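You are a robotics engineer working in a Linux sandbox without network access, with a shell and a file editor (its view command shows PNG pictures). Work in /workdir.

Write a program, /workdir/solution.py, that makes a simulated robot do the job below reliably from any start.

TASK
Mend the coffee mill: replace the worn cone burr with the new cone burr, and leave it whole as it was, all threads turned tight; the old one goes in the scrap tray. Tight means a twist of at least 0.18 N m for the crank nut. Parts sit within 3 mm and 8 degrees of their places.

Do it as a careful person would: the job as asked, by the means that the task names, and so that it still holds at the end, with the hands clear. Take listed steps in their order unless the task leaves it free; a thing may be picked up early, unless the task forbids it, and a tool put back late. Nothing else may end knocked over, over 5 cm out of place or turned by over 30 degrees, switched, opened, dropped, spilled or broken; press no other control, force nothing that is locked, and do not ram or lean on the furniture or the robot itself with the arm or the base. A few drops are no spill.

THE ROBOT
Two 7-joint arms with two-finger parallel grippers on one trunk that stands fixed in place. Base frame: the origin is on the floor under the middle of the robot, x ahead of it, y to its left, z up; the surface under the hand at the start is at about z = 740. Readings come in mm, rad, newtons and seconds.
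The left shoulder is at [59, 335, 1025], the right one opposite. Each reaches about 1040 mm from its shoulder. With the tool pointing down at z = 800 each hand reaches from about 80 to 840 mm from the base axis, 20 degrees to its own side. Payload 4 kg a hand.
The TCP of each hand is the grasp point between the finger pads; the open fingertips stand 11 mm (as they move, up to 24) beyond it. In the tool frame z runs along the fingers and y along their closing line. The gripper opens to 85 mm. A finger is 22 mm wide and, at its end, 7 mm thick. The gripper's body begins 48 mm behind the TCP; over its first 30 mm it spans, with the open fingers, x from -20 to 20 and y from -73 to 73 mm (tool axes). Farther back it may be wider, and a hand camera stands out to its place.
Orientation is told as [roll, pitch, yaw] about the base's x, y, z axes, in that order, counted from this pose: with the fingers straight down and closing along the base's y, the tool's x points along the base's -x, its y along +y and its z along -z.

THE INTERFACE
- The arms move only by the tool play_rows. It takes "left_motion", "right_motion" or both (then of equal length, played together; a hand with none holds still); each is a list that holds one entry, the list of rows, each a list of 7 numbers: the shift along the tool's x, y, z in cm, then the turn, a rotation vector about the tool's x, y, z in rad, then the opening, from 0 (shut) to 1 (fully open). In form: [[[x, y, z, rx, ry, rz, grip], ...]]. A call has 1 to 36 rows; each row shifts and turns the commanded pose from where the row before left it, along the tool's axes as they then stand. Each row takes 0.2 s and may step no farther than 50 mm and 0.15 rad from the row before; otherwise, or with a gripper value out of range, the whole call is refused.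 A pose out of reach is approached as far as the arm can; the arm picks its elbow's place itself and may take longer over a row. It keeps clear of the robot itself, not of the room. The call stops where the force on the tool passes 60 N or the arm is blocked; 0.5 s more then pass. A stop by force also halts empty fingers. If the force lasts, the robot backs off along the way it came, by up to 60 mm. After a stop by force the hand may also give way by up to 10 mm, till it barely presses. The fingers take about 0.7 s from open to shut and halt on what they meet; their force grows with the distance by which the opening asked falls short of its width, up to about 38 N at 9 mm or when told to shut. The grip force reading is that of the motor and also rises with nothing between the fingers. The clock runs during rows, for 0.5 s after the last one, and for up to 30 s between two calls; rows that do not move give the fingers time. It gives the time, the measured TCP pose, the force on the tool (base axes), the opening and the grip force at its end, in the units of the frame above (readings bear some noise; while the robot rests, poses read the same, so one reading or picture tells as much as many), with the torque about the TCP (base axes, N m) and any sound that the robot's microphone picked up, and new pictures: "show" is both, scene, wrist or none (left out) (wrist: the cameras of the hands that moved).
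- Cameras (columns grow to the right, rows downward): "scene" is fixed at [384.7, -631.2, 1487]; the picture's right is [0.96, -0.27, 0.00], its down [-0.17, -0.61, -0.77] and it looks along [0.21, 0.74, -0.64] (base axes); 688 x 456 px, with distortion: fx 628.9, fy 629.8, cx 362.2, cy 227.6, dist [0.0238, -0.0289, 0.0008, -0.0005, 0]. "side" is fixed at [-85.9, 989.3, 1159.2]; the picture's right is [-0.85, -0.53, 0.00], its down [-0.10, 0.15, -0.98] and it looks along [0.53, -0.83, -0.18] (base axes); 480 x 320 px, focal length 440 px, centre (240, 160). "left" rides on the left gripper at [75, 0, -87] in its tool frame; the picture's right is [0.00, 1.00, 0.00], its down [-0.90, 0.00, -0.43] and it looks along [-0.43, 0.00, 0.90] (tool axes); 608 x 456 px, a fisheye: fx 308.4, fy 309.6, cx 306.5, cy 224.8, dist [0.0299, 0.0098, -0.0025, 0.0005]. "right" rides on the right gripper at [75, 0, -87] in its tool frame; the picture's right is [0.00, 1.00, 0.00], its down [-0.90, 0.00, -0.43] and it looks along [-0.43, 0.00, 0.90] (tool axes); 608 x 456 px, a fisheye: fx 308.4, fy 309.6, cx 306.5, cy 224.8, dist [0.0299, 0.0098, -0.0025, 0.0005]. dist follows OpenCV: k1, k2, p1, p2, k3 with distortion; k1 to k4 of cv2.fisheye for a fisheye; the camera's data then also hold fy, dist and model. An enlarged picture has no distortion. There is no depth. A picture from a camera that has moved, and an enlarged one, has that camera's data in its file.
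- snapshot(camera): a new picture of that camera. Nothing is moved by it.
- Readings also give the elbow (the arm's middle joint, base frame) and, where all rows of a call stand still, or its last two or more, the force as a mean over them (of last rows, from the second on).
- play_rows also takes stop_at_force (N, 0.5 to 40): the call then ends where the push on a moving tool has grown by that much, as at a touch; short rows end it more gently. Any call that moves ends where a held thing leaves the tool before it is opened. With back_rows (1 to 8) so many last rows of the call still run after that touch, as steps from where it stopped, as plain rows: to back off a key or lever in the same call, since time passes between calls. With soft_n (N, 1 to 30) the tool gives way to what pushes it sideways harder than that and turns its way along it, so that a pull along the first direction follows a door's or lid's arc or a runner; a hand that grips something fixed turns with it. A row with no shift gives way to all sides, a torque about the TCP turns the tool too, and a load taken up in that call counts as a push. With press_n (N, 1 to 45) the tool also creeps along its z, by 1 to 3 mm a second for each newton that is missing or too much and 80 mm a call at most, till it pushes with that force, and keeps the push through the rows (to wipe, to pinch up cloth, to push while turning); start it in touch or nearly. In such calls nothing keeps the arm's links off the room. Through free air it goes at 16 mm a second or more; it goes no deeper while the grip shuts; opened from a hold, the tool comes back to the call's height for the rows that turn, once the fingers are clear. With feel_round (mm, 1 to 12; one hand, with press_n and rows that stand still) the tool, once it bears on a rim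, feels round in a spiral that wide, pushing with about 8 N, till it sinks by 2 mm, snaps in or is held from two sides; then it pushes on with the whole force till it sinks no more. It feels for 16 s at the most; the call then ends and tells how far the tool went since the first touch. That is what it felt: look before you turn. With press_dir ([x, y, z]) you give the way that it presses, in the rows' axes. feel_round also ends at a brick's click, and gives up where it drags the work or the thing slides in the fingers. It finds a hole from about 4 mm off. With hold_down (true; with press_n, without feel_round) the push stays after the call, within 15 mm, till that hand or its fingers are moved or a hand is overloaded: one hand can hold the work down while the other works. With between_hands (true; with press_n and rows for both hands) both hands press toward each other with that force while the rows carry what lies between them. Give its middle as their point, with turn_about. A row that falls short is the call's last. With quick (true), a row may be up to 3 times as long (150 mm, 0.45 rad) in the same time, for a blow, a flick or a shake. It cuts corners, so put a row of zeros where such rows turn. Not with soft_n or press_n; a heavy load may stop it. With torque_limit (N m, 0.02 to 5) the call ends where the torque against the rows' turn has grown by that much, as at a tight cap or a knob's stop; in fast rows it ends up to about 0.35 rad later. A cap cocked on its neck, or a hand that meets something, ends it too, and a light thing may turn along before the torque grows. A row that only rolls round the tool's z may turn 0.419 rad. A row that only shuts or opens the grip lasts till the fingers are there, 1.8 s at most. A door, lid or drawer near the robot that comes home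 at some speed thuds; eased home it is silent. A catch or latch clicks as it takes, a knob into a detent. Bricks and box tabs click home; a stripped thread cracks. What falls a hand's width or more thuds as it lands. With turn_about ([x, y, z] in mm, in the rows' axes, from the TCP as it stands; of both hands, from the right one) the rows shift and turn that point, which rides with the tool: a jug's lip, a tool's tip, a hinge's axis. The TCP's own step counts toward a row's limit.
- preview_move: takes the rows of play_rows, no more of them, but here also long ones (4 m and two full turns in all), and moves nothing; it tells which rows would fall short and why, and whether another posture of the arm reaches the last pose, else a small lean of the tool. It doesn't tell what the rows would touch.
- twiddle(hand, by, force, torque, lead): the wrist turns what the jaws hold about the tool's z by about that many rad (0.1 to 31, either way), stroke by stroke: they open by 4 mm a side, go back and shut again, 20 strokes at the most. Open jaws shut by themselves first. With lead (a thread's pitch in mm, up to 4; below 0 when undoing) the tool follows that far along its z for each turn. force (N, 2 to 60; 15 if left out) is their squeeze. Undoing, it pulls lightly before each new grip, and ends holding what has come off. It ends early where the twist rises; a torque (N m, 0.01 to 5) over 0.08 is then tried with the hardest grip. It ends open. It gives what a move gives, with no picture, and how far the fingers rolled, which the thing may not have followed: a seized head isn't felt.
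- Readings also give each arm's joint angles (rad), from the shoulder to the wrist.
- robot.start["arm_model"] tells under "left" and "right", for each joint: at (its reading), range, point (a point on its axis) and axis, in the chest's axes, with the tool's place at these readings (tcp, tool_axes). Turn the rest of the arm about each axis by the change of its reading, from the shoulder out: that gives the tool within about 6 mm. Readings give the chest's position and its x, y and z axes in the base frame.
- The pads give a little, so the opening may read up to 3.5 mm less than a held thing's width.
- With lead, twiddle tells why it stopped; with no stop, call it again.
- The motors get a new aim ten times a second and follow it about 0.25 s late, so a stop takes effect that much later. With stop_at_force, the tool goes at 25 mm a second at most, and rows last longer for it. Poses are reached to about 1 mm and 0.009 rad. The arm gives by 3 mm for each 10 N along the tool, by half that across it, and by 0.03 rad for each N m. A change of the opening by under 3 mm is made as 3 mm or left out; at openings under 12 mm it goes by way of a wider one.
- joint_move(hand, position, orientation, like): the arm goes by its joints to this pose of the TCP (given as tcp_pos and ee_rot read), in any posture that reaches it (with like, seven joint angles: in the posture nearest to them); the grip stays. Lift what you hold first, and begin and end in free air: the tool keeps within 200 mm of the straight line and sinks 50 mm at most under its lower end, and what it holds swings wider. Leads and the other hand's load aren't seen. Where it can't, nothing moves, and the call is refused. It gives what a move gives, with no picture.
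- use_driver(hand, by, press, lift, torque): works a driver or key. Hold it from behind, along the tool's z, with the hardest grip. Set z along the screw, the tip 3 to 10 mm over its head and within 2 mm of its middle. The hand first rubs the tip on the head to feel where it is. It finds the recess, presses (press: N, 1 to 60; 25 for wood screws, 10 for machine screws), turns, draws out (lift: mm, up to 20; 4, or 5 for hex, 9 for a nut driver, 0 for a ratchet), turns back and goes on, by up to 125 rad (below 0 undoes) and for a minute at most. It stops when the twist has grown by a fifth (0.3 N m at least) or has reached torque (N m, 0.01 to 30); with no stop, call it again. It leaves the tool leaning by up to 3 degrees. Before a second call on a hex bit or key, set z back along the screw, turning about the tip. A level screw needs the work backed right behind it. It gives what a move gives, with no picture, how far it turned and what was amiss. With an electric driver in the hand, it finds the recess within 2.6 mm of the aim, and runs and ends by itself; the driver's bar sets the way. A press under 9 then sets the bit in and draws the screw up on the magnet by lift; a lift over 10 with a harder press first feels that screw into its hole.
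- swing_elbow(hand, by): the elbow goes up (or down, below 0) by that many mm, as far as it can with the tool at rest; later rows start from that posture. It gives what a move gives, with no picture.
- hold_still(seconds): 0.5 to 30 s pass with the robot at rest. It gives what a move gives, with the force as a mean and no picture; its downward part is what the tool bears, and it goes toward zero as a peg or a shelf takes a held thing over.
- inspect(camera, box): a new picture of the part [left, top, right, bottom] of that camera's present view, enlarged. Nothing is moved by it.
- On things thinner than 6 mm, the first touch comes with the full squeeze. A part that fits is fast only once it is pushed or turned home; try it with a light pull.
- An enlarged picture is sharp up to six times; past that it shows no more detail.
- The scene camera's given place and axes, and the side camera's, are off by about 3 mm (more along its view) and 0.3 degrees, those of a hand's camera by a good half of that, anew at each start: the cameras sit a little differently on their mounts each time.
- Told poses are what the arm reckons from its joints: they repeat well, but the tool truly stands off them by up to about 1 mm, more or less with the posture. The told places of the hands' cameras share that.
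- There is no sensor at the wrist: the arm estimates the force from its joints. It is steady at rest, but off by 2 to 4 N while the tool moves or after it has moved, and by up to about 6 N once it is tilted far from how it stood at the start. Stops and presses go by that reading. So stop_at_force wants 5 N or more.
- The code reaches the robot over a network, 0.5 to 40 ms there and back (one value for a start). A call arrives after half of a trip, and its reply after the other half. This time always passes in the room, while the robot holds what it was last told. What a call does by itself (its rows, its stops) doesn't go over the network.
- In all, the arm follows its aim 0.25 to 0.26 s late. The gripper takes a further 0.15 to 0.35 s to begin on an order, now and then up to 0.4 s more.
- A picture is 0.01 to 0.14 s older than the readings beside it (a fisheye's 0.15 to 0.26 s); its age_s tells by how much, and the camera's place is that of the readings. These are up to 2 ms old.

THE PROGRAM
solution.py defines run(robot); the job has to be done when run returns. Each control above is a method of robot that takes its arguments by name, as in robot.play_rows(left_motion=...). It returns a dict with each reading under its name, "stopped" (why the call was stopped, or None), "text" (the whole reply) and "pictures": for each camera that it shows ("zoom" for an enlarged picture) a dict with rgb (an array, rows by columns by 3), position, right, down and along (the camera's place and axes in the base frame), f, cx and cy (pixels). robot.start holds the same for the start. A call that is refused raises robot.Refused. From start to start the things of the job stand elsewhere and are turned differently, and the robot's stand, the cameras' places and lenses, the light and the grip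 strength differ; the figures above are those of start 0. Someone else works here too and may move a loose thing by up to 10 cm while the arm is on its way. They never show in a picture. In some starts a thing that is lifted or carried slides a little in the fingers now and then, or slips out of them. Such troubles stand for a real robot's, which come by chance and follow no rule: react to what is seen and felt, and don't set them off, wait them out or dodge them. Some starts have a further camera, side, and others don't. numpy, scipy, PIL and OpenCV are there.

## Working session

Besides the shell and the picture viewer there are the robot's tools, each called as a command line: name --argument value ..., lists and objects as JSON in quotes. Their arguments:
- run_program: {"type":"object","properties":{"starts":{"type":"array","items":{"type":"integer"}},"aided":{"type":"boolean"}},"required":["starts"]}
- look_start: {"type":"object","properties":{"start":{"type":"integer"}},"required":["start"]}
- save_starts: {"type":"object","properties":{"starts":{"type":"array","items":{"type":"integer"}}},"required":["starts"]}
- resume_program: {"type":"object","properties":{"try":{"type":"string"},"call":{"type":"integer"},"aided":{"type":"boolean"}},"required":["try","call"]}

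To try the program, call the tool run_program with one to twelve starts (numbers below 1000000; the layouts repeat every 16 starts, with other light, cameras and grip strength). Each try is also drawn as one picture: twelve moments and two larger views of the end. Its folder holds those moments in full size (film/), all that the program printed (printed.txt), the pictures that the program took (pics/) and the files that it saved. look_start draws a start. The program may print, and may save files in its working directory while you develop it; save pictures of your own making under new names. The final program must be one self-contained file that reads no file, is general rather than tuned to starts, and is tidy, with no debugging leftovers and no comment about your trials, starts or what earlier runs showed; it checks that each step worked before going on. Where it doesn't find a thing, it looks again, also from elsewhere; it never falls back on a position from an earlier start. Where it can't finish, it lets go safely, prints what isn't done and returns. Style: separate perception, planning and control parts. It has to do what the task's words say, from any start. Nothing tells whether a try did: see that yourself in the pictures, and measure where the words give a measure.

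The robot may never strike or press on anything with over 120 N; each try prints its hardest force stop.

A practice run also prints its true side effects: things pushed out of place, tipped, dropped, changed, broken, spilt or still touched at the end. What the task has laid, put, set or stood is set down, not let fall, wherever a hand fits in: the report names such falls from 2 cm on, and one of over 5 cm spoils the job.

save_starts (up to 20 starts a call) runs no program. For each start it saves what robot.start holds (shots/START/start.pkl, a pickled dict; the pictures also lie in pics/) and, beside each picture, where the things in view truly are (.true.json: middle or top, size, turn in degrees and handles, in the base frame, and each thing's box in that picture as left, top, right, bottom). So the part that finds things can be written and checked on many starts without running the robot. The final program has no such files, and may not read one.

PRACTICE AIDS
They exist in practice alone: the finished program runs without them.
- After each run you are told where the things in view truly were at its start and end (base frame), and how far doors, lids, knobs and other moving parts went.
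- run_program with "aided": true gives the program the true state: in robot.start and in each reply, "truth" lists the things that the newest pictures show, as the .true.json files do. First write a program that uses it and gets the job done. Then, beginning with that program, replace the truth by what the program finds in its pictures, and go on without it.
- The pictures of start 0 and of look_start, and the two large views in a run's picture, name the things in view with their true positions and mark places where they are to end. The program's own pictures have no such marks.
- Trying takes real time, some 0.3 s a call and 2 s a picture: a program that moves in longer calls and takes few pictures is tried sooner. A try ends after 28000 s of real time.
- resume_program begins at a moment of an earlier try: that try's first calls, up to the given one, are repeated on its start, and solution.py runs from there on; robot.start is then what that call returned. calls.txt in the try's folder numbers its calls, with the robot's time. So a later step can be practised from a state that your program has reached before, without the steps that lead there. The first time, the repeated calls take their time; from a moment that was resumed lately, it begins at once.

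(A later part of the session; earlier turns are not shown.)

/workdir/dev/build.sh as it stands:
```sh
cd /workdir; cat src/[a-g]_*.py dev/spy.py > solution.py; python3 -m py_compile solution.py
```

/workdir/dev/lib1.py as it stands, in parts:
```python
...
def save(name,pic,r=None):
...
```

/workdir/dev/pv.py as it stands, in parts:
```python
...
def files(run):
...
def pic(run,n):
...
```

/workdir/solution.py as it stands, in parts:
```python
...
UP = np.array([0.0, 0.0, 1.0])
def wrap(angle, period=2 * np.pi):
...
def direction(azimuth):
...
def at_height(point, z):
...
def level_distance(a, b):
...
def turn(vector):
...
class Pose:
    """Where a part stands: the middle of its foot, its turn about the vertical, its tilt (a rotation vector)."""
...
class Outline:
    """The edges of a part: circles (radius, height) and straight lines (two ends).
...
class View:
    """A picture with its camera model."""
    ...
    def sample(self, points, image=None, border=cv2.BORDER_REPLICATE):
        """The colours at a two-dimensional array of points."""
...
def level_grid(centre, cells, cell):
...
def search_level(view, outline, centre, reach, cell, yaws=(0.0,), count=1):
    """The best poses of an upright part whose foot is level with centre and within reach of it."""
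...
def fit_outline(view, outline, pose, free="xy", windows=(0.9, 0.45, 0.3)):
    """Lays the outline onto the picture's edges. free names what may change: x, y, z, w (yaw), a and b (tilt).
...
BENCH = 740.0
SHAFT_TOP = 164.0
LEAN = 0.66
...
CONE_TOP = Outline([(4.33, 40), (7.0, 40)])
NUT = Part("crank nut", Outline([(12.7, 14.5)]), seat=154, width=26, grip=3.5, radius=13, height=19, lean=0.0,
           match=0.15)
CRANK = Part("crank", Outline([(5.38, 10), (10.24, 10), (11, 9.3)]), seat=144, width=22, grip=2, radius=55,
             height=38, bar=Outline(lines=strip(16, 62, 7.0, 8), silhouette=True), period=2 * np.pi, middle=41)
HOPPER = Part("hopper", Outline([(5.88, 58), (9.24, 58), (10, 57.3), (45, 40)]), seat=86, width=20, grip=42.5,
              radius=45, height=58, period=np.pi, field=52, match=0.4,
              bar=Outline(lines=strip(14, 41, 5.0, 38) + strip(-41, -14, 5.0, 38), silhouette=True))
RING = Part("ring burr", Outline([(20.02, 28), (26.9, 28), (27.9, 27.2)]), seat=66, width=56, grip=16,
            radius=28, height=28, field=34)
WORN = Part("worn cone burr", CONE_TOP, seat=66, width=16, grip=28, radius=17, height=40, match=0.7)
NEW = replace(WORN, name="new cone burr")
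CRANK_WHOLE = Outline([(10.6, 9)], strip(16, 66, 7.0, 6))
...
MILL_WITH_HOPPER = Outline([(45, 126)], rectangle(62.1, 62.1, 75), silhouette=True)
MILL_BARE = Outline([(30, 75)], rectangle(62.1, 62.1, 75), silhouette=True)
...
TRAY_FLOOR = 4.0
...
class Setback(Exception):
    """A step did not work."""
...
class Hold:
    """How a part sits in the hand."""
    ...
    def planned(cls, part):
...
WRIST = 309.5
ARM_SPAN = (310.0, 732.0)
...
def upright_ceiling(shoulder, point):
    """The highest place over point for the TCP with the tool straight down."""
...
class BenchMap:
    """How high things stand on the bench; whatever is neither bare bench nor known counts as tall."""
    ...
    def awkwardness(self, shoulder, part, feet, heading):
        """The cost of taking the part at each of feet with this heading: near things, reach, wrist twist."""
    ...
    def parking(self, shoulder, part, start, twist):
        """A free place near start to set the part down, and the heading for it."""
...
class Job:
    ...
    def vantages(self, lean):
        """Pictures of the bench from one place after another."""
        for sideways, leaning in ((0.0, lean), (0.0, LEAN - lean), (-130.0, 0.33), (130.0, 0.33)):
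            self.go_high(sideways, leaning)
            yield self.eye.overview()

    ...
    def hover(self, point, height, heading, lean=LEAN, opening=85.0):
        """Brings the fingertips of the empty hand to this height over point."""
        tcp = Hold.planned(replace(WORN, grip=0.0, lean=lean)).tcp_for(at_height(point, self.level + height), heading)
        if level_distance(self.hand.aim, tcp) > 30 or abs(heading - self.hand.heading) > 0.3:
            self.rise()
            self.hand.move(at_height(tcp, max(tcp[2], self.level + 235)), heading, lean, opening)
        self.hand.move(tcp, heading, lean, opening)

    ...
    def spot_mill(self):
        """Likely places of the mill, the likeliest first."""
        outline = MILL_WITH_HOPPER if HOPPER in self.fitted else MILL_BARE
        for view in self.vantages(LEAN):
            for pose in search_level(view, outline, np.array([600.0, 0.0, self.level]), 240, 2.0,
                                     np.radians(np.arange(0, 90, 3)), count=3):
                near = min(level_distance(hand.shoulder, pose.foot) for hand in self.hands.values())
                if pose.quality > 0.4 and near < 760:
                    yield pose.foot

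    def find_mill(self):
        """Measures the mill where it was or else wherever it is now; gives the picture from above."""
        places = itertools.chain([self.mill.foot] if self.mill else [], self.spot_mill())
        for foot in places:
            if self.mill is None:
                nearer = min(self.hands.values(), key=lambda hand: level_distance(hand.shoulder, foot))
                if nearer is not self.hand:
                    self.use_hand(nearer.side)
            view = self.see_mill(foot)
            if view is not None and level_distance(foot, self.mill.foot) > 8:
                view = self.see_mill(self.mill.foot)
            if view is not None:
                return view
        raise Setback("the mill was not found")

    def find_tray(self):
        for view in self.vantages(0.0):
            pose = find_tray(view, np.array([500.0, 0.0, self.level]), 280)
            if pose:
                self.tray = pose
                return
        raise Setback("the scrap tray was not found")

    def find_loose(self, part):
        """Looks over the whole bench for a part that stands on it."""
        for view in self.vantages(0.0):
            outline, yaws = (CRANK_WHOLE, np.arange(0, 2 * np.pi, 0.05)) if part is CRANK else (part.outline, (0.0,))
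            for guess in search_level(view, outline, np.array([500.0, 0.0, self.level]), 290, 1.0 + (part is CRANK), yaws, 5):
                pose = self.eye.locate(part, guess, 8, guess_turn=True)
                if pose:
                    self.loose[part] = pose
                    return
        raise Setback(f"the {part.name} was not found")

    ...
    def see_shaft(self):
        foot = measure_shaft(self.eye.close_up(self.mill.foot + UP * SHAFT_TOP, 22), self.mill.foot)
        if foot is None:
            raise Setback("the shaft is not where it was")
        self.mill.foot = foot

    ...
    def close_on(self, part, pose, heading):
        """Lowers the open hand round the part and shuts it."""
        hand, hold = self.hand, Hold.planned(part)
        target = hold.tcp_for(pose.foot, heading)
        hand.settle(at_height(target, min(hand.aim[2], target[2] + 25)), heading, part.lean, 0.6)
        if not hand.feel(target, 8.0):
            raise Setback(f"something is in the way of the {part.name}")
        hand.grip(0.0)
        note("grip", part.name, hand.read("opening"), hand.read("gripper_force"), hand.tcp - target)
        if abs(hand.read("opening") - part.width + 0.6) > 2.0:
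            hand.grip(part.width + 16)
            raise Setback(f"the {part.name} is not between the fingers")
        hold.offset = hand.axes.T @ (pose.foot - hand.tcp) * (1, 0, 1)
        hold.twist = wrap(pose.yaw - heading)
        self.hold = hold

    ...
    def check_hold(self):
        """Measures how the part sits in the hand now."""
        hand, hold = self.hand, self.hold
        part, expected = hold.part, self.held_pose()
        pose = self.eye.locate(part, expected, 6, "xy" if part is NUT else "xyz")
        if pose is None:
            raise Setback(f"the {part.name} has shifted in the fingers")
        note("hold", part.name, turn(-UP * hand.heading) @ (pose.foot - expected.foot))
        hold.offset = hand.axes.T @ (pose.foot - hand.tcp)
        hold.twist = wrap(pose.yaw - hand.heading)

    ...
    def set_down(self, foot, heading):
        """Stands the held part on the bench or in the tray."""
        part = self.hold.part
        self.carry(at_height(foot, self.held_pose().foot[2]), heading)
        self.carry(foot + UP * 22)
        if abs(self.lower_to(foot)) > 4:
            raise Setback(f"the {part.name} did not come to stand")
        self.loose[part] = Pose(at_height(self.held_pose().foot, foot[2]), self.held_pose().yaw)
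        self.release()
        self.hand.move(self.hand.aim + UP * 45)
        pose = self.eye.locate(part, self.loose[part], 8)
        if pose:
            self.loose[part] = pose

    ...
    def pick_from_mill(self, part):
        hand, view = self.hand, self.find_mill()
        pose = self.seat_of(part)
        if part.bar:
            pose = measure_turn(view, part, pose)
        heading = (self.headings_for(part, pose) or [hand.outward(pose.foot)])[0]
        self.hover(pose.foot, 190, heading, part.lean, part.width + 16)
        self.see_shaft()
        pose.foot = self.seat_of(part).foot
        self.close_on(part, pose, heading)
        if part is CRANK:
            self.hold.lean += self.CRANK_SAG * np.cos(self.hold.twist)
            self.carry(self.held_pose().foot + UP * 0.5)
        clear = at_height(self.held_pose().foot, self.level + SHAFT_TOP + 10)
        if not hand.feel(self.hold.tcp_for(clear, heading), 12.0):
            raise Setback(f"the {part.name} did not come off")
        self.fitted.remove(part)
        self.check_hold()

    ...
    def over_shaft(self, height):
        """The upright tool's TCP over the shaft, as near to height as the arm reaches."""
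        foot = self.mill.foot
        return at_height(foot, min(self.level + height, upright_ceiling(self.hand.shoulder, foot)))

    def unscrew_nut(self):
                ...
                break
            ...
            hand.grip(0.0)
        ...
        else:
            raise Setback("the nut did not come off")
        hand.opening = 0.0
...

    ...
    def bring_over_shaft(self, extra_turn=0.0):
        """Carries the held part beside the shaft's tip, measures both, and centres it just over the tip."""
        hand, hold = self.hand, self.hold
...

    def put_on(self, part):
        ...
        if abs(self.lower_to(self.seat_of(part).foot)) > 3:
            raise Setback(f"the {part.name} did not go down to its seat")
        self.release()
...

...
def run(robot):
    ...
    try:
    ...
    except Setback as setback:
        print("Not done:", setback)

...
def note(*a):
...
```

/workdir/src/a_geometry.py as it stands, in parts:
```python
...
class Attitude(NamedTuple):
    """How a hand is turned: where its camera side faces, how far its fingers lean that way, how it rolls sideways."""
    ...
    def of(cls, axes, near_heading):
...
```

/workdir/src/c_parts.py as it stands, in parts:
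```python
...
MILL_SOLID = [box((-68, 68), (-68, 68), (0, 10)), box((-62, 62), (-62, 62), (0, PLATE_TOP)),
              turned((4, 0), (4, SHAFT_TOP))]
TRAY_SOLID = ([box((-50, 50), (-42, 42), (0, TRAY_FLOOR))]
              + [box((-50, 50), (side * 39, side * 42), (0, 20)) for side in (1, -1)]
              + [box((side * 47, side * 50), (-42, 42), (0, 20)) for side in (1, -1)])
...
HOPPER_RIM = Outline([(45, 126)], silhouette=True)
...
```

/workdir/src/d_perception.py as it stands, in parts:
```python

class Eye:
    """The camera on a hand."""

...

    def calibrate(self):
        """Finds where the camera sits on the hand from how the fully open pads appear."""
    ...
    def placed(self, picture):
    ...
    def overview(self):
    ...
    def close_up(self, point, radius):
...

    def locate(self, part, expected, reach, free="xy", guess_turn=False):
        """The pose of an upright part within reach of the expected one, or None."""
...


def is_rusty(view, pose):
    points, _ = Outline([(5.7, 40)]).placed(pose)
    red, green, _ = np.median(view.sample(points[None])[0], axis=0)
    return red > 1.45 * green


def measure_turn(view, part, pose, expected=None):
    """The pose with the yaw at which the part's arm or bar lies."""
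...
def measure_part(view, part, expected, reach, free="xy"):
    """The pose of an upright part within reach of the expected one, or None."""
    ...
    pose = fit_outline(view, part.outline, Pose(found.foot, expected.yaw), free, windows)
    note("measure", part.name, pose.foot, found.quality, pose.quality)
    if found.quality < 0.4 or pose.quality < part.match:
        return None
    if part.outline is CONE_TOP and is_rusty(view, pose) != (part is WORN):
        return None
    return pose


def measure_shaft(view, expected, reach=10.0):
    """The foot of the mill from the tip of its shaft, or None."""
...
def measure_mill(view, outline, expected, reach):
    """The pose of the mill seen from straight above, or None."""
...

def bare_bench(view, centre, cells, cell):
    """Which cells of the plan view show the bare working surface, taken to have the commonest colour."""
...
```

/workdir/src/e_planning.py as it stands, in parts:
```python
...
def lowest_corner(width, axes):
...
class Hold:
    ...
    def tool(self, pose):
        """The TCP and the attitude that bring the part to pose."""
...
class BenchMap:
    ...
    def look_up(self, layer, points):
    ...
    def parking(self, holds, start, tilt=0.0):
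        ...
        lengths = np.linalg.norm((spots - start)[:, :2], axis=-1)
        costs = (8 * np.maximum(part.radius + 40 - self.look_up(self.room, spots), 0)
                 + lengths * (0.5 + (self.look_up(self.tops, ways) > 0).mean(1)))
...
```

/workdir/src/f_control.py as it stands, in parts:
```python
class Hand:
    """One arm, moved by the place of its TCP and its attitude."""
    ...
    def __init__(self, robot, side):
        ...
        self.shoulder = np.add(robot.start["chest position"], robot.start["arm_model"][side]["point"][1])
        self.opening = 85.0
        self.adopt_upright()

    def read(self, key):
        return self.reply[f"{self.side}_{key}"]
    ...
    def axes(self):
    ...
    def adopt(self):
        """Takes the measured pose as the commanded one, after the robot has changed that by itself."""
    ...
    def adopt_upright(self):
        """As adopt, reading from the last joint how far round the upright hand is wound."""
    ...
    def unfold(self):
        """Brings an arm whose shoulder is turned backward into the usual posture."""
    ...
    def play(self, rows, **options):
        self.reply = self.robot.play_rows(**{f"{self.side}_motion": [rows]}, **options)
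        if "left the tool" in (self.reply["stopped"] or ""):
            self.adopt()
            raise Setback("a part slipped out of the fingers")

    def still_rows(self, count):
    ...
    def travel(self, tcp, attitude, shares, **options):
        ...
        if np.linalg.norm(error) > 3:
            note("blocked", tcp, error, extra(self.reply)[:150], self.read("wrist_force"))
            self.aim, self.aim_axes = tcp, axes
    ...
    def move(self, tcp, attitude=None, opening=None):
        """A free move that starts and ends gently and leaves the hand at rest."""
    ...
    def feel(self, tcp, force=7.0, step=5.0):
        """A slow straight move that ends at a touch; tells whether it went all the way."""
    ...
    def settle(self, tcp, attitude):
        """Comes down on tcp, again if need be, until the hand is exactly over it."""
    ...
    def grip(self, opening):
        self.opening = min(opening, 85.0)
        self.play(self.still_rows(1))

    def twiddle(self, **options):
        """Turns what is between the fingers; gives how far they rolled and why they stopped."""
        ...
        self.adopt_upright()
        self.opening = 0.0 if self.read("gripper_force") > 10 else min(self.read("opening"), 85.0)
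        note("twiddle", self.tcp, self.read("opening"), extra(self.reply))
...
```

```bash
cd /workdir && python3 - <<'EOF'
def sub(f,a,b,n=1):
    s=open(f).read(); assert a in s,(f,a); open(f,'w').write(s.replace(a,b,n))
f='src/f_control.py'
sub(f,"        self.opening = 85.0\n","        self.opening, self.load = 85.0, 0.0\n")
sub(f,'''        if "left the tool" in (self.reply["stopped"] or ""):
            self.adopt()
''','''        if "left the tool" in (self.reply["stopped"] or "") or self.read("opening") < self.load - 8:
            self.load = 0.0
            self.adopt()
''')
sub(f,'''        self.opening = min(opening, 85.0)
        self.play(self.still_rows(1))''','''        self.opening, self.load = min(opening, 85.0), 0.0
        self.play(self.still_rows(1))''')
sub(f,'''        self.adopt_upright()
        self.opening = 0.0 if''','''        self.adopt_upright()
        self.load = 0.0
        self.opening = 0.0 if''')
d='src/d_perception.py'
s=open(d).read()
i=s.index('class Eye:'); j=s.index('def is_rusty')
eye=s[i:j]; s=s[:i]+s[j:]
s=s.replace('''    if part.outline is CONE_TOP and is_rusty(view, pose) != (part is WORN):
        return None
''','')
s=s.replace('''def is_rusty(view, pose):
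    points, _ = Outline([(5.7, 40)]).placed(pose)
    red, green, _ = np.median(view.sample(points[None])[0], axis=0)
    return red > 1.45 * green
''','''def redness(view, pose, radius, height):
    """Red over green along a circle on a part."""
    points, _ = Outline([(radius, height)]).placed(pose)
    red, green, _ = np.median(view.sample(points[None])[0], axis=0)
    return red / max(green, 1.0)


def has_colour_of(view, part, pose):
    """Tells the rusty burr from the bright one, and the brass nut from other round things."""
    if part is NUT:
        return redness(view, pose, 9.0, 17.0) > 1.1
    return part not in (WORN, NEW) or (redness(view, pose, 5.7, 40.0) > 1.32) == (part is WORN)
''')
s=s.replace('''    note("measure", part.name, pose.foot, found.quality, pose.quality)''','''    note("measure", part.name, pose.foot, found.quality, pose.quality, *([redness(view, pose, 9, 17)] if part is NUT else [redness(view, pose, 5.7, 40)] if part in (WORN, NEW) else []))''')
open(d,'w').write(s)
i=eye.index('    def locate')
eye=eye[:i]+'''    def locate(self, part, expected, reach, free="xy", any_turn=False, check_colour=False):
        """The pose of an upright part within reach of the expected one, or None."""
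        view = self.close_up(expected.foot + UP * part.face, part.field + reach)
        pose = measure_part(view, part, expected, reach, free)
        if pose and check_colour and not has_colour_of(view, part, pose):
            return None
        if pose and part.bar:
            view = self.close_up(pose.foot + UP * part.face, 70)
            pose = measure_turn(view, part, pose, None if any_turn else expected.yaw)
        return pose
'''
open(f,'a').write('\n\n'+eye)
EOF
cat > src/g_job.py <<'EOF'

class Scout:
    """Finds things with the camera of the working hand and keeps what is known of them."""

    def __init__(self, robot):
        self.hands = {side: Hand(robot, side) for side in ("left", "right")}
        self.hand = self.eye = self.mill = self.tray = None
        self.level = BENCH
        self.fitted = [WORN, RING, HOPPER, CRANK, NUT]
        self.loose = {}
        self.turns = {}

    def use_hand(self, side):
        for hand in self.hands.values():
            if hand.side != side:
                if hand is self.hand:
                    self.go_high(0.0, 0.0)
                hand.move(np.array([330.0, 500.0 * np.sign(hand.shoulder[1]), 1120.0]))
        self.hand = self.hands[side]
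        self.hand.unfold()
        self.eye = Eye(self.hand)
        for sideways in (0.0, -120.0, 120.0):
            self.go_high(sideways, LEAN)
            if self.eye.calibrate():
                break

    def rise(self):
        """Takes the hand up, clear of everything on the bench."""
        hand = self.hand
        if hand.aim[2] < self.level + 225:
            place = at_height(hand.aim, self.level + 235)
            while np.linalg.norm(place - WRIST * hand.axes[:, 2] - hand.shoulder) > ARM_SPAN[1] - 5:
                place -= direction(hand.outward(place)) * 5
            hand.move(place)

    def go_high(self, sideways, lean):
        self.rise()
        self.hand.move(np.array([480.0, sideways, self.level + 320]), Attitude(0.0, lean), 85.0)

    def approach(self, tcp, attitude, opening):
        """Brings the empty hand to a pose from above."""
        hand = self.hand
        if level_distance(hand.aim, tcp) > 30 or np.abs(np.subtract(attitude, hand.attitude)).max() > 0.3:
            self.rise()
            hand.move(at_height(tcp, max(tcp[2], self.level + 235)), attitude, opening)
        hand.move(tcp, attitude, opening)

    def hover(self, point, height, heading, lean=LEAN, opening=85.0):
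        """Brings the fingertips of the empty hand to this height over point."""
        attitude = Attitude(heading, lean)
        tip = attitude.axes @ lowest_corner(20.0, attitude.axes)
        self.approach(at_height(point, self.level + height) - tip, attitude, opening)

    def vantages(self, lean):
        """Pictures of the bench from one place after another."""
        for sideways, leaning in ((0.0, lean), (0.0, LEAN - lean), (-130.0, 0.33), (130.0, 0.33)):
            self.go_high(sideways, leaning)
            yield self.eye.overview()

    def seat_of(self, part):
        return Pose(self.mill.foot + UP * part.seat, self.mill.yaw + self.turns.get(part, 0.0))

    def map_bench(self, wanted=None, pose=None):
        """A map of all that stands on the bench but the wanted part."""
        things = [(MILL_SOLID, self.mill), (TRAY_SOLID, self.tray)]
        things += [(part.solid, self.seat_of(part)) for part in self.fitted]
        things += [(part.solid, place) for part, place in self.loose.items() if part is not wanted]
        obstacles = [place.place(piece) for solid, place in things for piece in solid]
        harmless = [pose.place(piece) for piece in wanted.solid] if wanted else []
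        return BenchMap(next(self.vantages(0.0)), self.level, self.hand.shoulder, obstacles, harmless)

    def mill_outline(self):
        return MILL_WITH_HOPPER if HOPPER in self.fitted else MILL_BARE

    def see_mill(self, foot):
        """Measures the mill from straight above foot; gives the picture, or None if the mill is not there."""
        nearer = min(self.hands.values(), key=lambda hand: level_distance(hand.shoulder, foot))
        if nearer is not self.hand and (self.mill is None or level_distance(foot, self.mill.foot) > 20):
            self.use_hand(nearer.side)
        self.hover(foot, 205, self.hand.outward(foot))
        view = self.eye.close_up(at_height(foot, self.level + 100), 105)
        pose = measure_mill(view, self.mill_outline(), foot, 35)
        if pose is None:
            return None
        if self.mill is None:
            self.level = pose.foot[2]
        else:
            pose.yaw = self.mill.yaw + wrap(pose.yaw - self.mill.yaw, np.pi / 2)
        self.mill = Pose(at_height(pose.foot, self.level), pose.yaw)
        return view

    def spot_mill(self):
        """Likely places of the mill, the likeliest first."""
        for view in self.vantages(LEAN):
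            for pose in search_level(view, self.mill_outline(), np.array([600.0, 0.0, self.level]), 240, 2.0,
                                     np.radians(np.arange(0, 90, 3)), count=3):
                near = min(level_distance(hand.shoulder, pose.foot) for hand in self.hands.values())
                if pose.quality > 0.4 and near < 800:
                    yield pose.foot

    def find_mill(self):
        """Measures the mill where it was or else wherever it is now; gives the picture from above."""
        for foot in itertools.chain([self.mill.foot] if self.mill else [], self.spot_mill()):
            view = self.see_mill(foot)
            if view and level_distance(foot, self.mill.foot) > 8:
                view = self.see_mill(self.mill.foot)
            if view:
                return view
        raise Setback("the mill was not found")

    def see_shaft(self):
        foot = measure_shaft(self.eye.close_up(self.mill.foot + UP * SHAFT_TOP, 22), self.mill.foot)
        if foot is None:
            raise Setback("the shaft is not where it was")
        self.mill.foot = foot

    def find_tray(self):
        for view in self.vantages(0.0):
            pose = find_tray(view, np.array([500.0, 0.0, self.level]), 280)
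            if pose:
                self.tray = pose
                return
        raise Setback("the scrap tray was not found")

    def find_standing(self, part):
        """Looks over the whole bench for a part that stands upright on it; tells whether it is there."""
        outline, yaws = (CRANK_WHOLE, np.arange(0, 2 * np.pi, 0.05)) if part is CRANK else (part.outline, (0.0,))
        for view in self.vantages(0.0):
            for guess in search_level(view, outline, np.array([500.0, -80.0, self.level]), 400, 1.0 + (part is CRANK),
                                      yaws, 5):
                pose = self.eye.locate(part, guess, 8, any_turn=True, check_colour=True)
                if pose:
                    self.loose[part] = pose
                    return True
        return False

    def survey(self):
        self.use_hand("left")
        view = self.find_mill()
        for part in (CRANK, HOPPER):
            self.turns[part] = measure_turn(view, part, self.seat_of(part)).yaw - self.mill.yaw
        self.find_tray()
        if not self.find_standing(NEW):
            raise Setback(f"the {NEW.name} was not found")


class Fitter(Scout):
    """Takes, carries, sets down and fits the parts."""

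    PITCH = 1.25
    CRANK_SAG = 0.157

    def __init__(self, robot):
        super().__init__(robot)
        self.hold = None
        self.crank_drag = np.radians(4.0)

    def held_pose(self):
        hand, hold = self.hand, self.hold
        heading = Attitude.of(hand.axes, hand.attitude.heading).heading
        return Pose(hand.tcp + hand.axes @ hold.offset, heading + hold.twist)

    def close_on(self, hold, pose):
        """Lowers the open hand round the part and shuts it."""
        hand, name = self.hand, hold.part.name
        tcp, attitude = hold.tool(pose)
        hand.move(at_height(tcp, hand.aim[2]), attitude, hold.width + 16)
        hand.move(at_height(tcp, min(hand.aim[2], tcp[2] + 28)))
        if not hand.feel(tcp, 8.0) and not hand.feel(tcp, 8.0):
            raise Setback(f"something is in the way of the {name}")
        miss = (hand.axes.T @ (tcp - hand.tcp)) * (1, 0, 1)
        hand.grip(0.0)
        note("grip", name, hand.read("opening"), hand.read("gripper_force"), hand.tcp - tcp)
        if abs(hand.read("opening") - hold.width + 0.6) > 2.0:
            hand.grip(hold.width + 16)
            raise Setback(f"the {name} is not between the fingers")
        hand.load, self.hold = hold.width, replace(hold, offset=hold.offset + miss)

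    def carry(self, foot, yaw=None):
        """Takes the held part, upright, to foot."""
        yaw = self.hand.attitude.heading + self.hold.twist if yaw is None else yaw
        self.hand.move(*self.hold.tool(Pose(foot, yaw)))

    def lift_to(self, height, force=12.0):
        """Draws the held part straight up, stopping if it sticks."""
        hand = self.hand
        target = hand.aim + UP * max(self.level + height - self.held_pose().foot[2], 0.0)
        if not any(hand.feel(target, force) for _ in range(3)):
            raise Setback(f"the {self.hold.part.name} did not come off")

    def check_hold(self):
        """Measures how the part sits in the hand now."""
        hand, hold = self.hand, self.hold
        part, expected = hold.part, self.held_pose()
        fixed_axis = {NUT: 0, CRANK: 1}.get(part)
        pose = self.eye.locate(part, expected, 8, "xyz" if fixed_axis is None else "xy")
        if pose is None:
            raise Setback(f"the {part.name} has shifted in the fingers")
        offset = hand.axes.T @ (pose.foot - hand.tcp)
        if fixed_axis is not None:
            ray = offset + hand.axes.T @ UP * part.face - self.eye.lens.origin
            offset += ray * (hold.offset - offset)[fixed_axis] / ray[fixed_axis]
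        note("hold", part.name, turn(-UP * hand.attitude.heading) @ hand.axes @ (offset - hold.offset), np.degrees(pose.yaw - expected.yaw))
        hold.offset = offset
        hold.twist += wrap(pose.yaw - expected.yaw)

    def lower_to(self, pose, beyond=7.0):
        """Lowers the held part until it bears on something; tells how far over pose it ended."""
        hand, gap = self.hand, np.inf
        tcp, _ = self.hold.tool(pose)
        for _ in range(8):
            hand.feel(tcp - UP * beyond, 7.0, 3.5)
            before, gap = gap, hand.tcp[2] - tcp[2]
            note("lowered", self.hold.part.name, gap, hand.read("wrist_force"))
            if gap < 2.5 or before - gap < 1.5:
                break
        return gap

    def release(self):
        width, self.hold = self.hold.width, None
        self.hand.grip(width + 16)

    def set_down(self, pose):
        """Stands the held part on the bench or in the tray."""
        part = self.hold.part
        self.carry(at_height(pose.foot, self.held_pose().foot[2]), pose.yaw)
        self.carry(pose.foot + UP * 22)
        if abs(self.lower_to(pose)) > 4:
            raise Setback(f"the {part.name} did not come to stand")
        self.release()
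        self.hand.move(self.hand.aim + UP * 45)
        seen = self.eye.locate(part, pose, 8)
        if seen is None:
            raise Setback(f"the {part.name} does not stand where it was put")
        self.loose[part] = seen

    def mill_hold(self, part):
        """How the part is held at the mill."""
        seat, heading = self.seat_of(part), self.hand.outward(self.mill.foot)
        if part is CRANK:
            heading += wrap(seat.yaw + np.pi / 2 - heading, np.pi)
        return Hold.planned(part, seat, heading)

    def bench_holds(self, part, pose):
        """The ways to hold a standing part with which it can be fitted."""
        outward = self.hand.outward(pose.foot)
        if part is CRANK:
            headings = [outward + wrap(pose.yaw - self.mill_hold(part).twist - outward)]
        else:
            headings = outward + np.arange(-1.5, 1.51, 0.1)
        return [Hold.planned(part, pose, heading) for heading in headings]

    def fitting_yaw(self, hold, extra_turn=0.0):
        """The yaw with which the held part goes onto the shaft."""
        yaw = self.hand.outward(self.mill.foot) + hold.twist
        if hold.part.period:
            yaw += wrap(self.seat_of(hold.part).yaw + extra_turn - yaw, hold.part.period)
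        return yaw

    def pick_from_bench(self, part):
        pose = self.loose.pop(part)
        bench = self.map_bench(part, pose)

        def cost(hold):
            askew = self.fitting_yaw(hold) - hold.twist - self.hand.outward(self.mill.foot)
            return bench.awkwardness(hold, pose) + 60 * askew ** 2

        hold = min(self.bench_holds(part, pose), key=cost)
        heading = pose.yaw - hold.twist
        self.hover(pose.foot, 75, heading, part.lean, hold.width + 30)
        seen = self.eye.locate(part, pose, 12, check_colour=True)
        if seen is None:
            raise Setback(f"the {part.name} is not where it was")
        seen.yaw = pose.yaw + wrap(seen.yaw - pose.yaw)
        self.close_on(Hold.planned(part, seen, heading + seen.yaw - pose.yaw), seen)
        return bench

    def pick_from_mill(self, part):
        view = self.find_mill()
        hold = self.mill_hold(part)
        self.hover(self.mill.foot, 195, self.seat_of(part).yaw - hold.twist, opening=hold.width + 16)
        self.see_shaft()
        pose = self.seat_of(part)
        if part is CRANK:
            pose.yaw += wrap(measure_turn(view, part, pose).yaw - pose.yaw)
            pose = Pose(pose.foot + UP * 1.4, pose.yaw, np.cross(UP, direction(pose.yaw)) * self.CRANK_SAG)
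        self.fitted.remove(part)
        self.close_on(Hold.planned(part, pose, pose.yaw - hold.twist), pose)
        if part is CRANK:
            self.carry(self.held_pose().foot)
        self.lift_to(SHAFT_TOP + 10)
        self.check_hold()

    def over_shaft(self, height):
        """The upright tool's TCP over the shaft, as near to height as the arm reaches."""
        foot = self.mill.foot
        return at_height(foot, min(self.level + height, upright_ceiling(self.hand.shoulder, foot)))

    def unscrew_nut(self):
        self.find_mill()
        hand, hold = self.hand, self.mill_hold(NUT)
        _, attitude = hold.tool(self.seat_of(NUT))
        hand.move(self.over_shaft(240) - direction(attitude.heading) * 30 + UP * 30, attitude, hold.width + 16)
        hand.move(self.over_shaft(210))
        view = self.eye.close_up(self.mill.foot + UP * 126, 60)
        rim = search_level(view, HOPPER_RIM, self.mill.foot, 8, 0.4)[0]
        rim = fit_outline(view, HOPPER_RIM, rim, "xy", (1.2, 0.8, 0.4))
        note("rim", rim.foot, rim.quality)
        if rim.quality < 0.2:
            raise Setback("the mill is not where it was")
        self.mill.foot = rim.foot
        self.fitted.remove(NUT)
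        self.close_on(hold, self.seat_of(NUT))
        hold, self.hold, seated = self.hold, None, hand.tcp
        for turns in range(1, 16):
            if "come off" in hand.twiddle(by=-2 * np.pi, force=30, lead=-self.PITCH)[1]:
                break
            place = seated + UP * min(turns * self.PITCH, 8.0)
            hand.move(place, attitude, hold.width + 12)
            hand.grip(0.0)
            if hand.feel(place + UP * 6, 7.0, 1.5):
                break
            hand.move(place)
        else:
            hand.grip(hold.width + 16)
            raise Setback("the nut did not come off")
        hand.load, self.hold = hold.width, hold
        hand.move(at_height(hand.aim, max(self.over_shaft(205)[2], hand.aim[2])), Attitude(hand.attitude.heading, 0.0))
        self.rise()
        self.check_hold()

    def bring_over_shaft(self):
        """Carries the held part beside the shaft's tip, measures both, and centres it just over the tip."""
        hold, part = self.hold, self.hold.part
        extra_turn = self.crank_drag if part is CRANK else 0.0
        yaw = self.fitting_yaw(hold, extra_turn)
        back = direction(yaw - hold.twist) * (28 if part is CRANK else 1.4 * part.radius + 12)
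        high = self.level + SHAFT_TOP + (24 if part in (CRANK, NUT) else 12)
        self.carry(at_height(self.held_pose().foot, high))
        self.carry(at_height(self.mill.foot - back, high), yaw)
        self.see_shaft()
        self.check_hold()
        pose = Pose(self.mill.foot + UP * (SHAFT_TOP + 4), self.fitting_yaw(hold, extra_turn))
        self.hand.settle(*hold.tool(pose))
        return pose.yaw

    def fit(self, part):
        """Lowers a part from the bench down the shaft to its seat."""
        self.pick_from_bench(part)
        yaw = self.bring_over_shaft()
        seat = Pose(self.seat_of(part).foot, yaw)
        gap = self.lower_to(seat, 0.5 if part is CRANK else 7.0)
        if part is CRANK:
            self.check_hold()
            gap = self.held_pose().foot[2] - seat.foot[2]
        if abs(gap) > 3:
            raise Setback(f"the {part.name} did not go down to its seat")
        self.release()
        self.fitted.append(part)
        self.hand.feel(at_height(self.hand.aim, self.level + 215))

    def screw_on_nut(self):
        hand = self.hand
        self.pick_from_bench(NUT)
        yaw = self.bring_over_shaft()
        thread = Pose(self.mill.foot + UP * (SHAFT_TOP - 3), yaw)
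        if abs(self.lower_to(thread)) > 2.5:
            raise Setback("the nut did not find the shaft")
        attitude, start, rolled, self.hold = hand.attitude, hand.tcp, 0.0, None
        self.fitted.append(NUT)
        while rolled < 70:
            turned, reason = hand.twiddle(by=2 * np.pi, force=15, lead=self.PITCH, torque=0.3)
            rolled += turned
            hand.move(start - UP * min(rolled / (2 * np.pi) * self.PITCH, 7.0), attitude, NUT.grip.width + 12)
            if reason:
                break
        hand.twiddle(by=2, force=15, lead=self.PITCH, torque=0.3)
        hand.grip(NUT.grip.width + 16)
        hand.move(at_height(hand.aim, self.over_shaft(205)[2]))


class Job(Fitter):
    """The order of the work, and what to do when a step goes wrong."""

    ORDER = [NEW, RING, HOPPER, CRANK, NUT]

    def __init__(self, robot):
        super().__init__(robot)
        self.misfit = WORN
        self.scrapped = False

    def take_off(self, part):
        if part is WORN:
            self.find_tray()
        bench = self.map_bench()
        self.unscrew_nut() if part is NUT else self.pick_from_mill(part)
        if part is self.misfit:
            self.misfit = None
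        if part is WORN:
            self.put_in_tray(bench)
        else:
            self.set_down(bench.parking([self.hold], self.mill.foot))

    def put_in_tray(self, bench):
        def best_place():
            spot = self.tray.foot + UP * TRAY_FLOOR
            yaws = self.hand.outward(spot) + self.hold.twist + np.arange(-1.5, 1.51, 0.1)
            return min((Pose(spot, yaw) for yaw in yaws), key=lambda pose: bench.awkwardness(self.hold, pose))

        pose = best_place()
        self.carry(at_height(pose.foot, self.held_pose().foot[2]), pose.yaw)
        tray = find_tray(self.eye.overview(), self.tray.foot, 130)
        if tray is None:
            raise Setback("the scrap tray is not where it was")
        self.tray = tray
        self.set_down(best_place())
        self.scrapped = True

    def put_on(self, part):
        self.screw_on_nut() if part is NUT else self.fit(part)
        self.check_seats()

    def check_seats(self):
        view = self.find_mill()
        for part in (CRANK, HOPPER):
            if part in self.fitted:
                seat = self.seat_of(part)
                note("seated", part.name, np.degrees(wrap(measure_turn(view, part, seat).yaw - seat.yaw, part.period)))

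    def retrieve(self, part):
        if not self.find_standing(part):
            raise RuntimeError(f"the {part.name} was not found")

    def recover(self):
        if self.hand.load:
            raise RuntimeError("still holding")
        self.hold = None
        self.rise()

    def next_step(self):
        """The step that is due, and its part; None when the job is done."""
        for part in (WORN, *self.ORDER):
            if part not in self.fitted and part not in self.loose:
                return self.retrieve, part
        if self.misfit:
            return self.take_off, self.fitted[-1]
        if not self.scrapped:
            return (lambda part: self.put_in_tray(self.pick_from_bench(part))), WORN
        if len(self.fitted) < len(self.ORDER):
            return self.put_on, self.ORDER[len(self.fitted)]
        return None

    def mend(self):
        self.survey()
        setbacks = 0
        while due := self.next_step():
            step, part = due
            try:
                step(part)
            except Setback as setback:
                note("setback", part.name, str(setback))
                setbacks += 1
                if setbacks > 6:
                    raise
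                self.recover()
        self.go_high(0.0, 0.0)


def run(robot):
    job = Job(robot)
    try:
        job.mend()
    except (Setback, RuntimeError) as setback:
        print("Not done:", setback)
EOF
sh dev/build.sh; python3 -m pyflakes solution.py 2>/dev/null | head; python3 - <<'EOF'
import sys,pickle,time,numpy as np
sys.path.insert(0,'/workdir/dev'); sys.path.insert(0,'/workdir')
import os; os.chdir('/tmp')
import solution as S
from pv import *
from PIL import Image
p=pic('022_start3',files('022_start3').keys().__iter__().__next__())
fs=files('022_start3'); ks=[k for k in sorted(fs) if 'zoom' not in fs[k][1]]; print(ks)
p=pic('022_start3',ks[-1]); v=S.View(p)
T={t['name']:t for t in p['truth']}
mill=S.Pose((674,25,740),np.radians(-48)); tray=S.Pose((441,35,740),np.radians(-90))
obs=[mill.place(x) for x in S.MILL_SOLID]+[tray.place(x) for x in S.TRAY_SOLID]
t=time.time(); b=S.BenchMap(v,740.,np.array([59,335,1025.]),obs,[]); print(time.time()-t)
for part in (S.RING,S.CRANK,S.NUT):
    h=S.Hold.planned(part,S.Pose((674,25,806),-0.84),0.73 if part is S.CRANK else -0.45)
    t=time.time(); q=b.parking([h],mill.foot); print(time.time()-t,q.foot,q.yaw-h.twist)
Image.fromarray(np.hstack([np.uint8(b.tops*1.5),np.uint8(np.clip(b.room*3,0,255))])).resize((1044,522)).save('/workdir/dev/m1.png')
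EOF
```

```text
[4, 6, 11, 13, 16, 63, 85, 108]
0.014829158782958984
0.1580066680908203 [554. -40. 740.] -0.5999999999999983
0.05507850646972656 [354.90918647 -85.50991391 740.        ] -1.7999999999999994
0.23552966117858887 [590. 116. 740.] -0.3999999999999981
```

View /workdir/dev/m1.png

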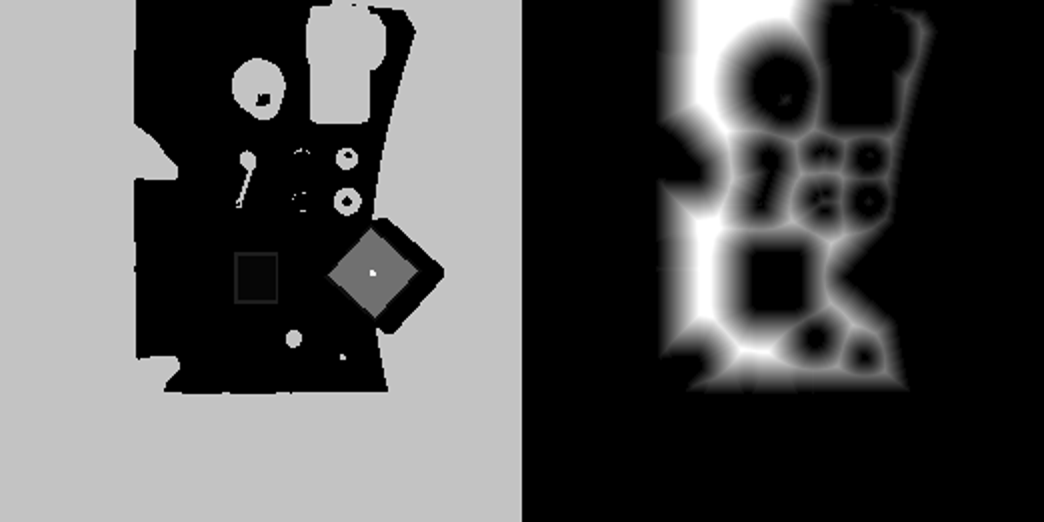

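```bash
cd /workdir && cat > dev/t10.py <<'EOF'
import sys,pickle,time,numpy as np,cv2
sys.path.insert(0,'/workdir/dev'); sys.path.insert(0,'/workdir')
import os; os.chdir('/tmp')
import solution as S
from pv import *
from PIL import Image
rows=[]
for run,k in (('022_start3',108),('022_start0',135),('022_start1',None),('022_start2',None),('023_start6',36),('023_start7',None),('023_start4',None),('023_start17',None)):
    fs=files(run); ks=[k for k in sorted(fs) if 'zoom' not in fs[k][1]]
    if k is None:
        k=[q for q in ks if abs(pic(run,q)['along'][0]+0.43)<0.03][-1]
    p=pic(run,k); v=S.View(p)
    c=np.array([450,-60,740.])
    im=cv2.GaussianBlur(v.sample(S.level_grid(c,110,3.)),(0,0),.7)
    L=np.log(im+4); ch=np.stack([L[...,1]-(L[...,0]+L[...,2])/2,(L[...,0]-L[...,2])/2],-1)
    m=np.median(ch[55:-55,55:-55],axis=(0,1)); br=L.mean(-1); br=br-np.median(br[55:-55,55:-55])
    print(run,k,m.round(3))
    d=ch-m
    rows.append(np.vstack([im,np.dstack([np.clip(128+d[...,0]*700,0,255)]*3),np.dstack([np.clip(128+d[...,1]*700,0,255)]*3),np.dstack([np.clip(128+br*120,0,255)]*3)]))
Image.fromarray(np.uint8(np.hstack(rows))).save('/workdir/dev/m1.png')
EOF
python3 dev/t10.py
```

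```text
022_start3 108 [0.13 0.05]
022_start0 135 [0.127 0.119]
022_start1 200 [0.117 0.092]
022_start2 140 [0.147 0.029]
023_start6 36 [0.162 0.067]
023_start7 130 [0.134 0.096]
023_start4 126 [0.158 0.116]
023_start17 128 [0.138 0.114]
```

View /workdir/dev/m1.png

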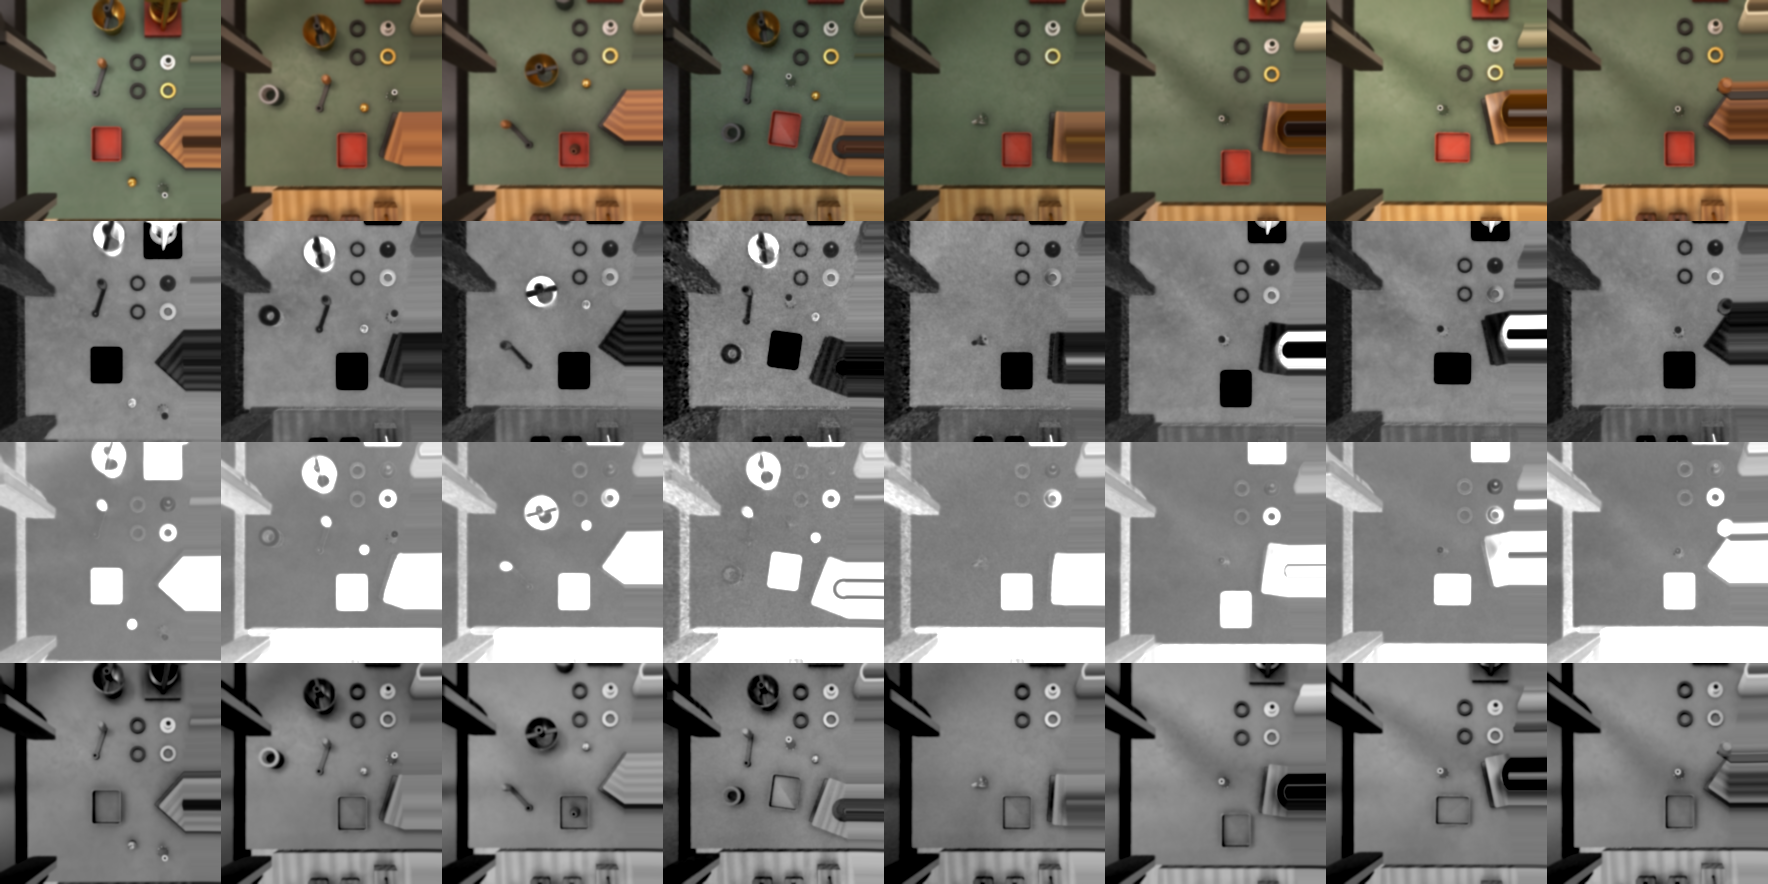

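```bash
cd /workdir && python3 - <<'EOF'
d='src/d_perception.py'
s=open(d).read()
i=s.index('def bare_bench')
s=s[:i]+'''def tint(colours):
    """Green against purple and red against blue, on a scale that shadows hardly change."""
    red, green, blue = np.moveaxis(np.log(colours + 4.0), -1, 0)
    return np.stack([green - (red + blue) / 2, (red - blue) / 2], -1)


def bare_bench(view, centre, cells, cell):
    """Which cells of the plan view show the bare working surface, taken to have the commonest colour."""
    image = view.sample(level_grid(centre, cells, cell), border=cv2.BORDER_CONSTANT)
    tints = tint(cv2.GaussianBlur(image, (0, 0), 0.7))
    inner = (slice(cells * 2 // 3, -cells * 2 // 3),) * 2
    return np.linalg.norm(tints - np.median(tints[inner], axis=(0, 1)), axis=-1) < 0.06
'''
open(d,'w').write(s)
e='src/e_planning.py'
s=open(e).read()
s=s.replace("costs = (8 * np.maximum(part.radius + 40 - self.look_up(self.room, spots), 0)","costs = (10 * np.maximum(part.radius + 40 - self.look_up(self.room, spots), 0)")
open(e,'w').write(s)
EOF
sh dev/build.sh
```

```text
(no output)
```

run_program --starts '[0,17]' --aided true

```text
start 0: the program ran to its end; ended at 522 s after 153 calls; force stops 0; side effects: cm worn is still touched; picture: runs/025_start0/film.png
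truly, at the start (base frame, mm): coffee mill middle [678.0, 29.0, 822.0], turned -72.0 degrees; cone burr middle [634.0, -106.0, 760.0], turned 164.0 degrees; ring burr middle [678.0, 29.0, 820.0], turned -72.0 degrees; mill hopper middle [678.0, 29.0, 855.0], turned -72.0 degrees; mill crank middle [691.0, -11.0, 903.0], turned -72.0 degrees; crank nut middle [678.0, 29.0, 903.0], turned -72.0 degrees; worn cone burr middle [678.0, 29.0, 826.0], turned -72.0 degrees; scrap tray top [516.0, 54.0, 744.0], turned -90.0 degrees; valve needle middle [611.0, 231.0, 798.0], turned -90.0 degrees; tower shelf middle [421.0, 324.0, 760.0], turned -90.0 degrees; upper post middle [611.0, 278.0, 811.0], turned -90.0 degrees; piston seal middle [531.0, -221.0, 744.0], turned -90.0 degrees; dome nut middle [341.0, 284.0, 749.0], turned -90.0 degrees; tower shelf middle [511.0, 324.0, 760.0], turned -90.0 degrees; upper post middle [611.0, 324.0, 811.0], turned -90.0 degrees; shelf rest middle [466.0, 324.0, 747.0], turned -90.0 degrees
truly, at the end (base frame, mm): coffee mill middle [678.0, 29.0, 822.0], turned -72.0 degrees; cone burr middle [634.0, -106.0, 760.0], turned 164.0 degrees; ring burr middle [554.0, -136.0, 754.0], turned -91.0 degrees; mill hopper middle [386.0, -28.0, 769.0], turned -114.0 degrees; mill crank middle [458.0, -89.0, 759.0], turned -137.0 degrees; crank nut middle [566.0, -53.0, 749.0], turned 83.0 degrees; worn cone burr middle [515.0, 57.0, 934.0], turned -77.0 degrees; scrap tray top [516.0, 54.0, 744.0], turned -90.0 degrees; scrap tray middle [516.0, 54.0, 750.0], turned -90.0 degrees; valve needle middle [611.0, 231.0, 798.0], turned -90.0 degrees; upper post middle [611.0, 278.0, 811.0], turned -90.0 degrees; upper post middle [611.0, 324.0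, 811.0], turned -90.0 degrees; tower shelf middle [511.0, 324.0, 760.0], turned -90.0 degrees; peg board middle [611.0, 324.0, 757.0], turned -90.0 degrees; shelf rest middle [466.0, 324.0, 747.0], turned -90.0 degrees; tower shelf middle [421.0, 324.0, 760.0], turned -90.0 degrees
Not done: still holding

start 17: the program ran to its end; ended at 489 s after 154 calls; force stops 0; side effects: cm worn is still touched; picture: runs/025_start17/film.png
truly, at the start (base frame, mm): coffee mill middle [678.0, -30.0, 822.0], turned -145.0 degrees; cone burr middle [514.0, -56.0, 760.0], turned 49.0 degrees; ring burr middle [678.0, -30.0, 820.0], turned -145.0 degrees; mill hopper middle [678.0, -30.0, 855.0], turned -145.0 degrees; mill crank middle [644.0, -54.0, 903.0], turned -145.0 degrees; crank nut middle [678.0, -30.0, 903.0], turned -145.0 degrees; worn cone burr middle [678.0, -30.0, 826.0], turned -145.0 degrees; scrap tray top [516.0, 54.0, 744.0], turned -90.0 degrees; valve needle middle [611.0, 231.0, 798.0], turned -90.0 degrees; scrap tray middle [516.0, 54.0, 750.0], turned -90.0 degrees; upper post middle [611.0, 278.0, 811.0], turned -90.0 degrees; tower shelf middle [421.0, 324.0, 760.0], turned -90.0 degrees; upper post middle [611.0, 324.0, 811.0], turned -90.0 degrees; dome nut middle [341.0, 284.0, 749.0], turned -90.0 degrees; tower shelf middle [511.0, 324.0, 760.0], turned -90.0 degrees; piston seal middle [531.0, -221.0, 744.0], turned -90.0 degrees
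truly, at the end (base frame, mm): coffee mill middle [678.0, -30.0, 822.0], turned -145.0 degrees; cone burr middle [514.0, -56.0, 760.0], turned 49.0 degrees; ring burr middle [614.0, 93.0, 754.0], turned -137.0 degrees; mill hopper middle [576.0, -136.0, 769.0], turned -148.0 degrees; mill crank middle [376.0, -4.0, 759.0], turned -23.0 degrees; crank nut middle [481.0, -125.0, 749.0], turned -143.0 degrees; worn cone burr middle [517.0, 52.0, 934.0], turned -130.0 degrees; scrap tray top [516.0, 54.0, 744.0], turned -90.0 degrees; scrap tray middle [516.0, 54.0, 750.0], turned -90.0 degrees; valve needle middle [611.0, 231.0, 798.0], turned -90.0 degrees; upper post middle [611.0, 278.0, 811.0], turned -90.0 degrees; upper post middle [611.0, 324.0, 811.0], turned -90.0 degrees; peg board middle [611.0, 324.0, 757.0], turned -90.0 degrees; tower shelf middle [511.0, 324.0, 760.0], turned -90.0 degrees; piston seal middle [531.0, -221.0, 744.0], turned -90.0 degrees; shelf rest middle [466.0, 324.0, 747.0], turned -90.0 degrees
Not done: still holding
```

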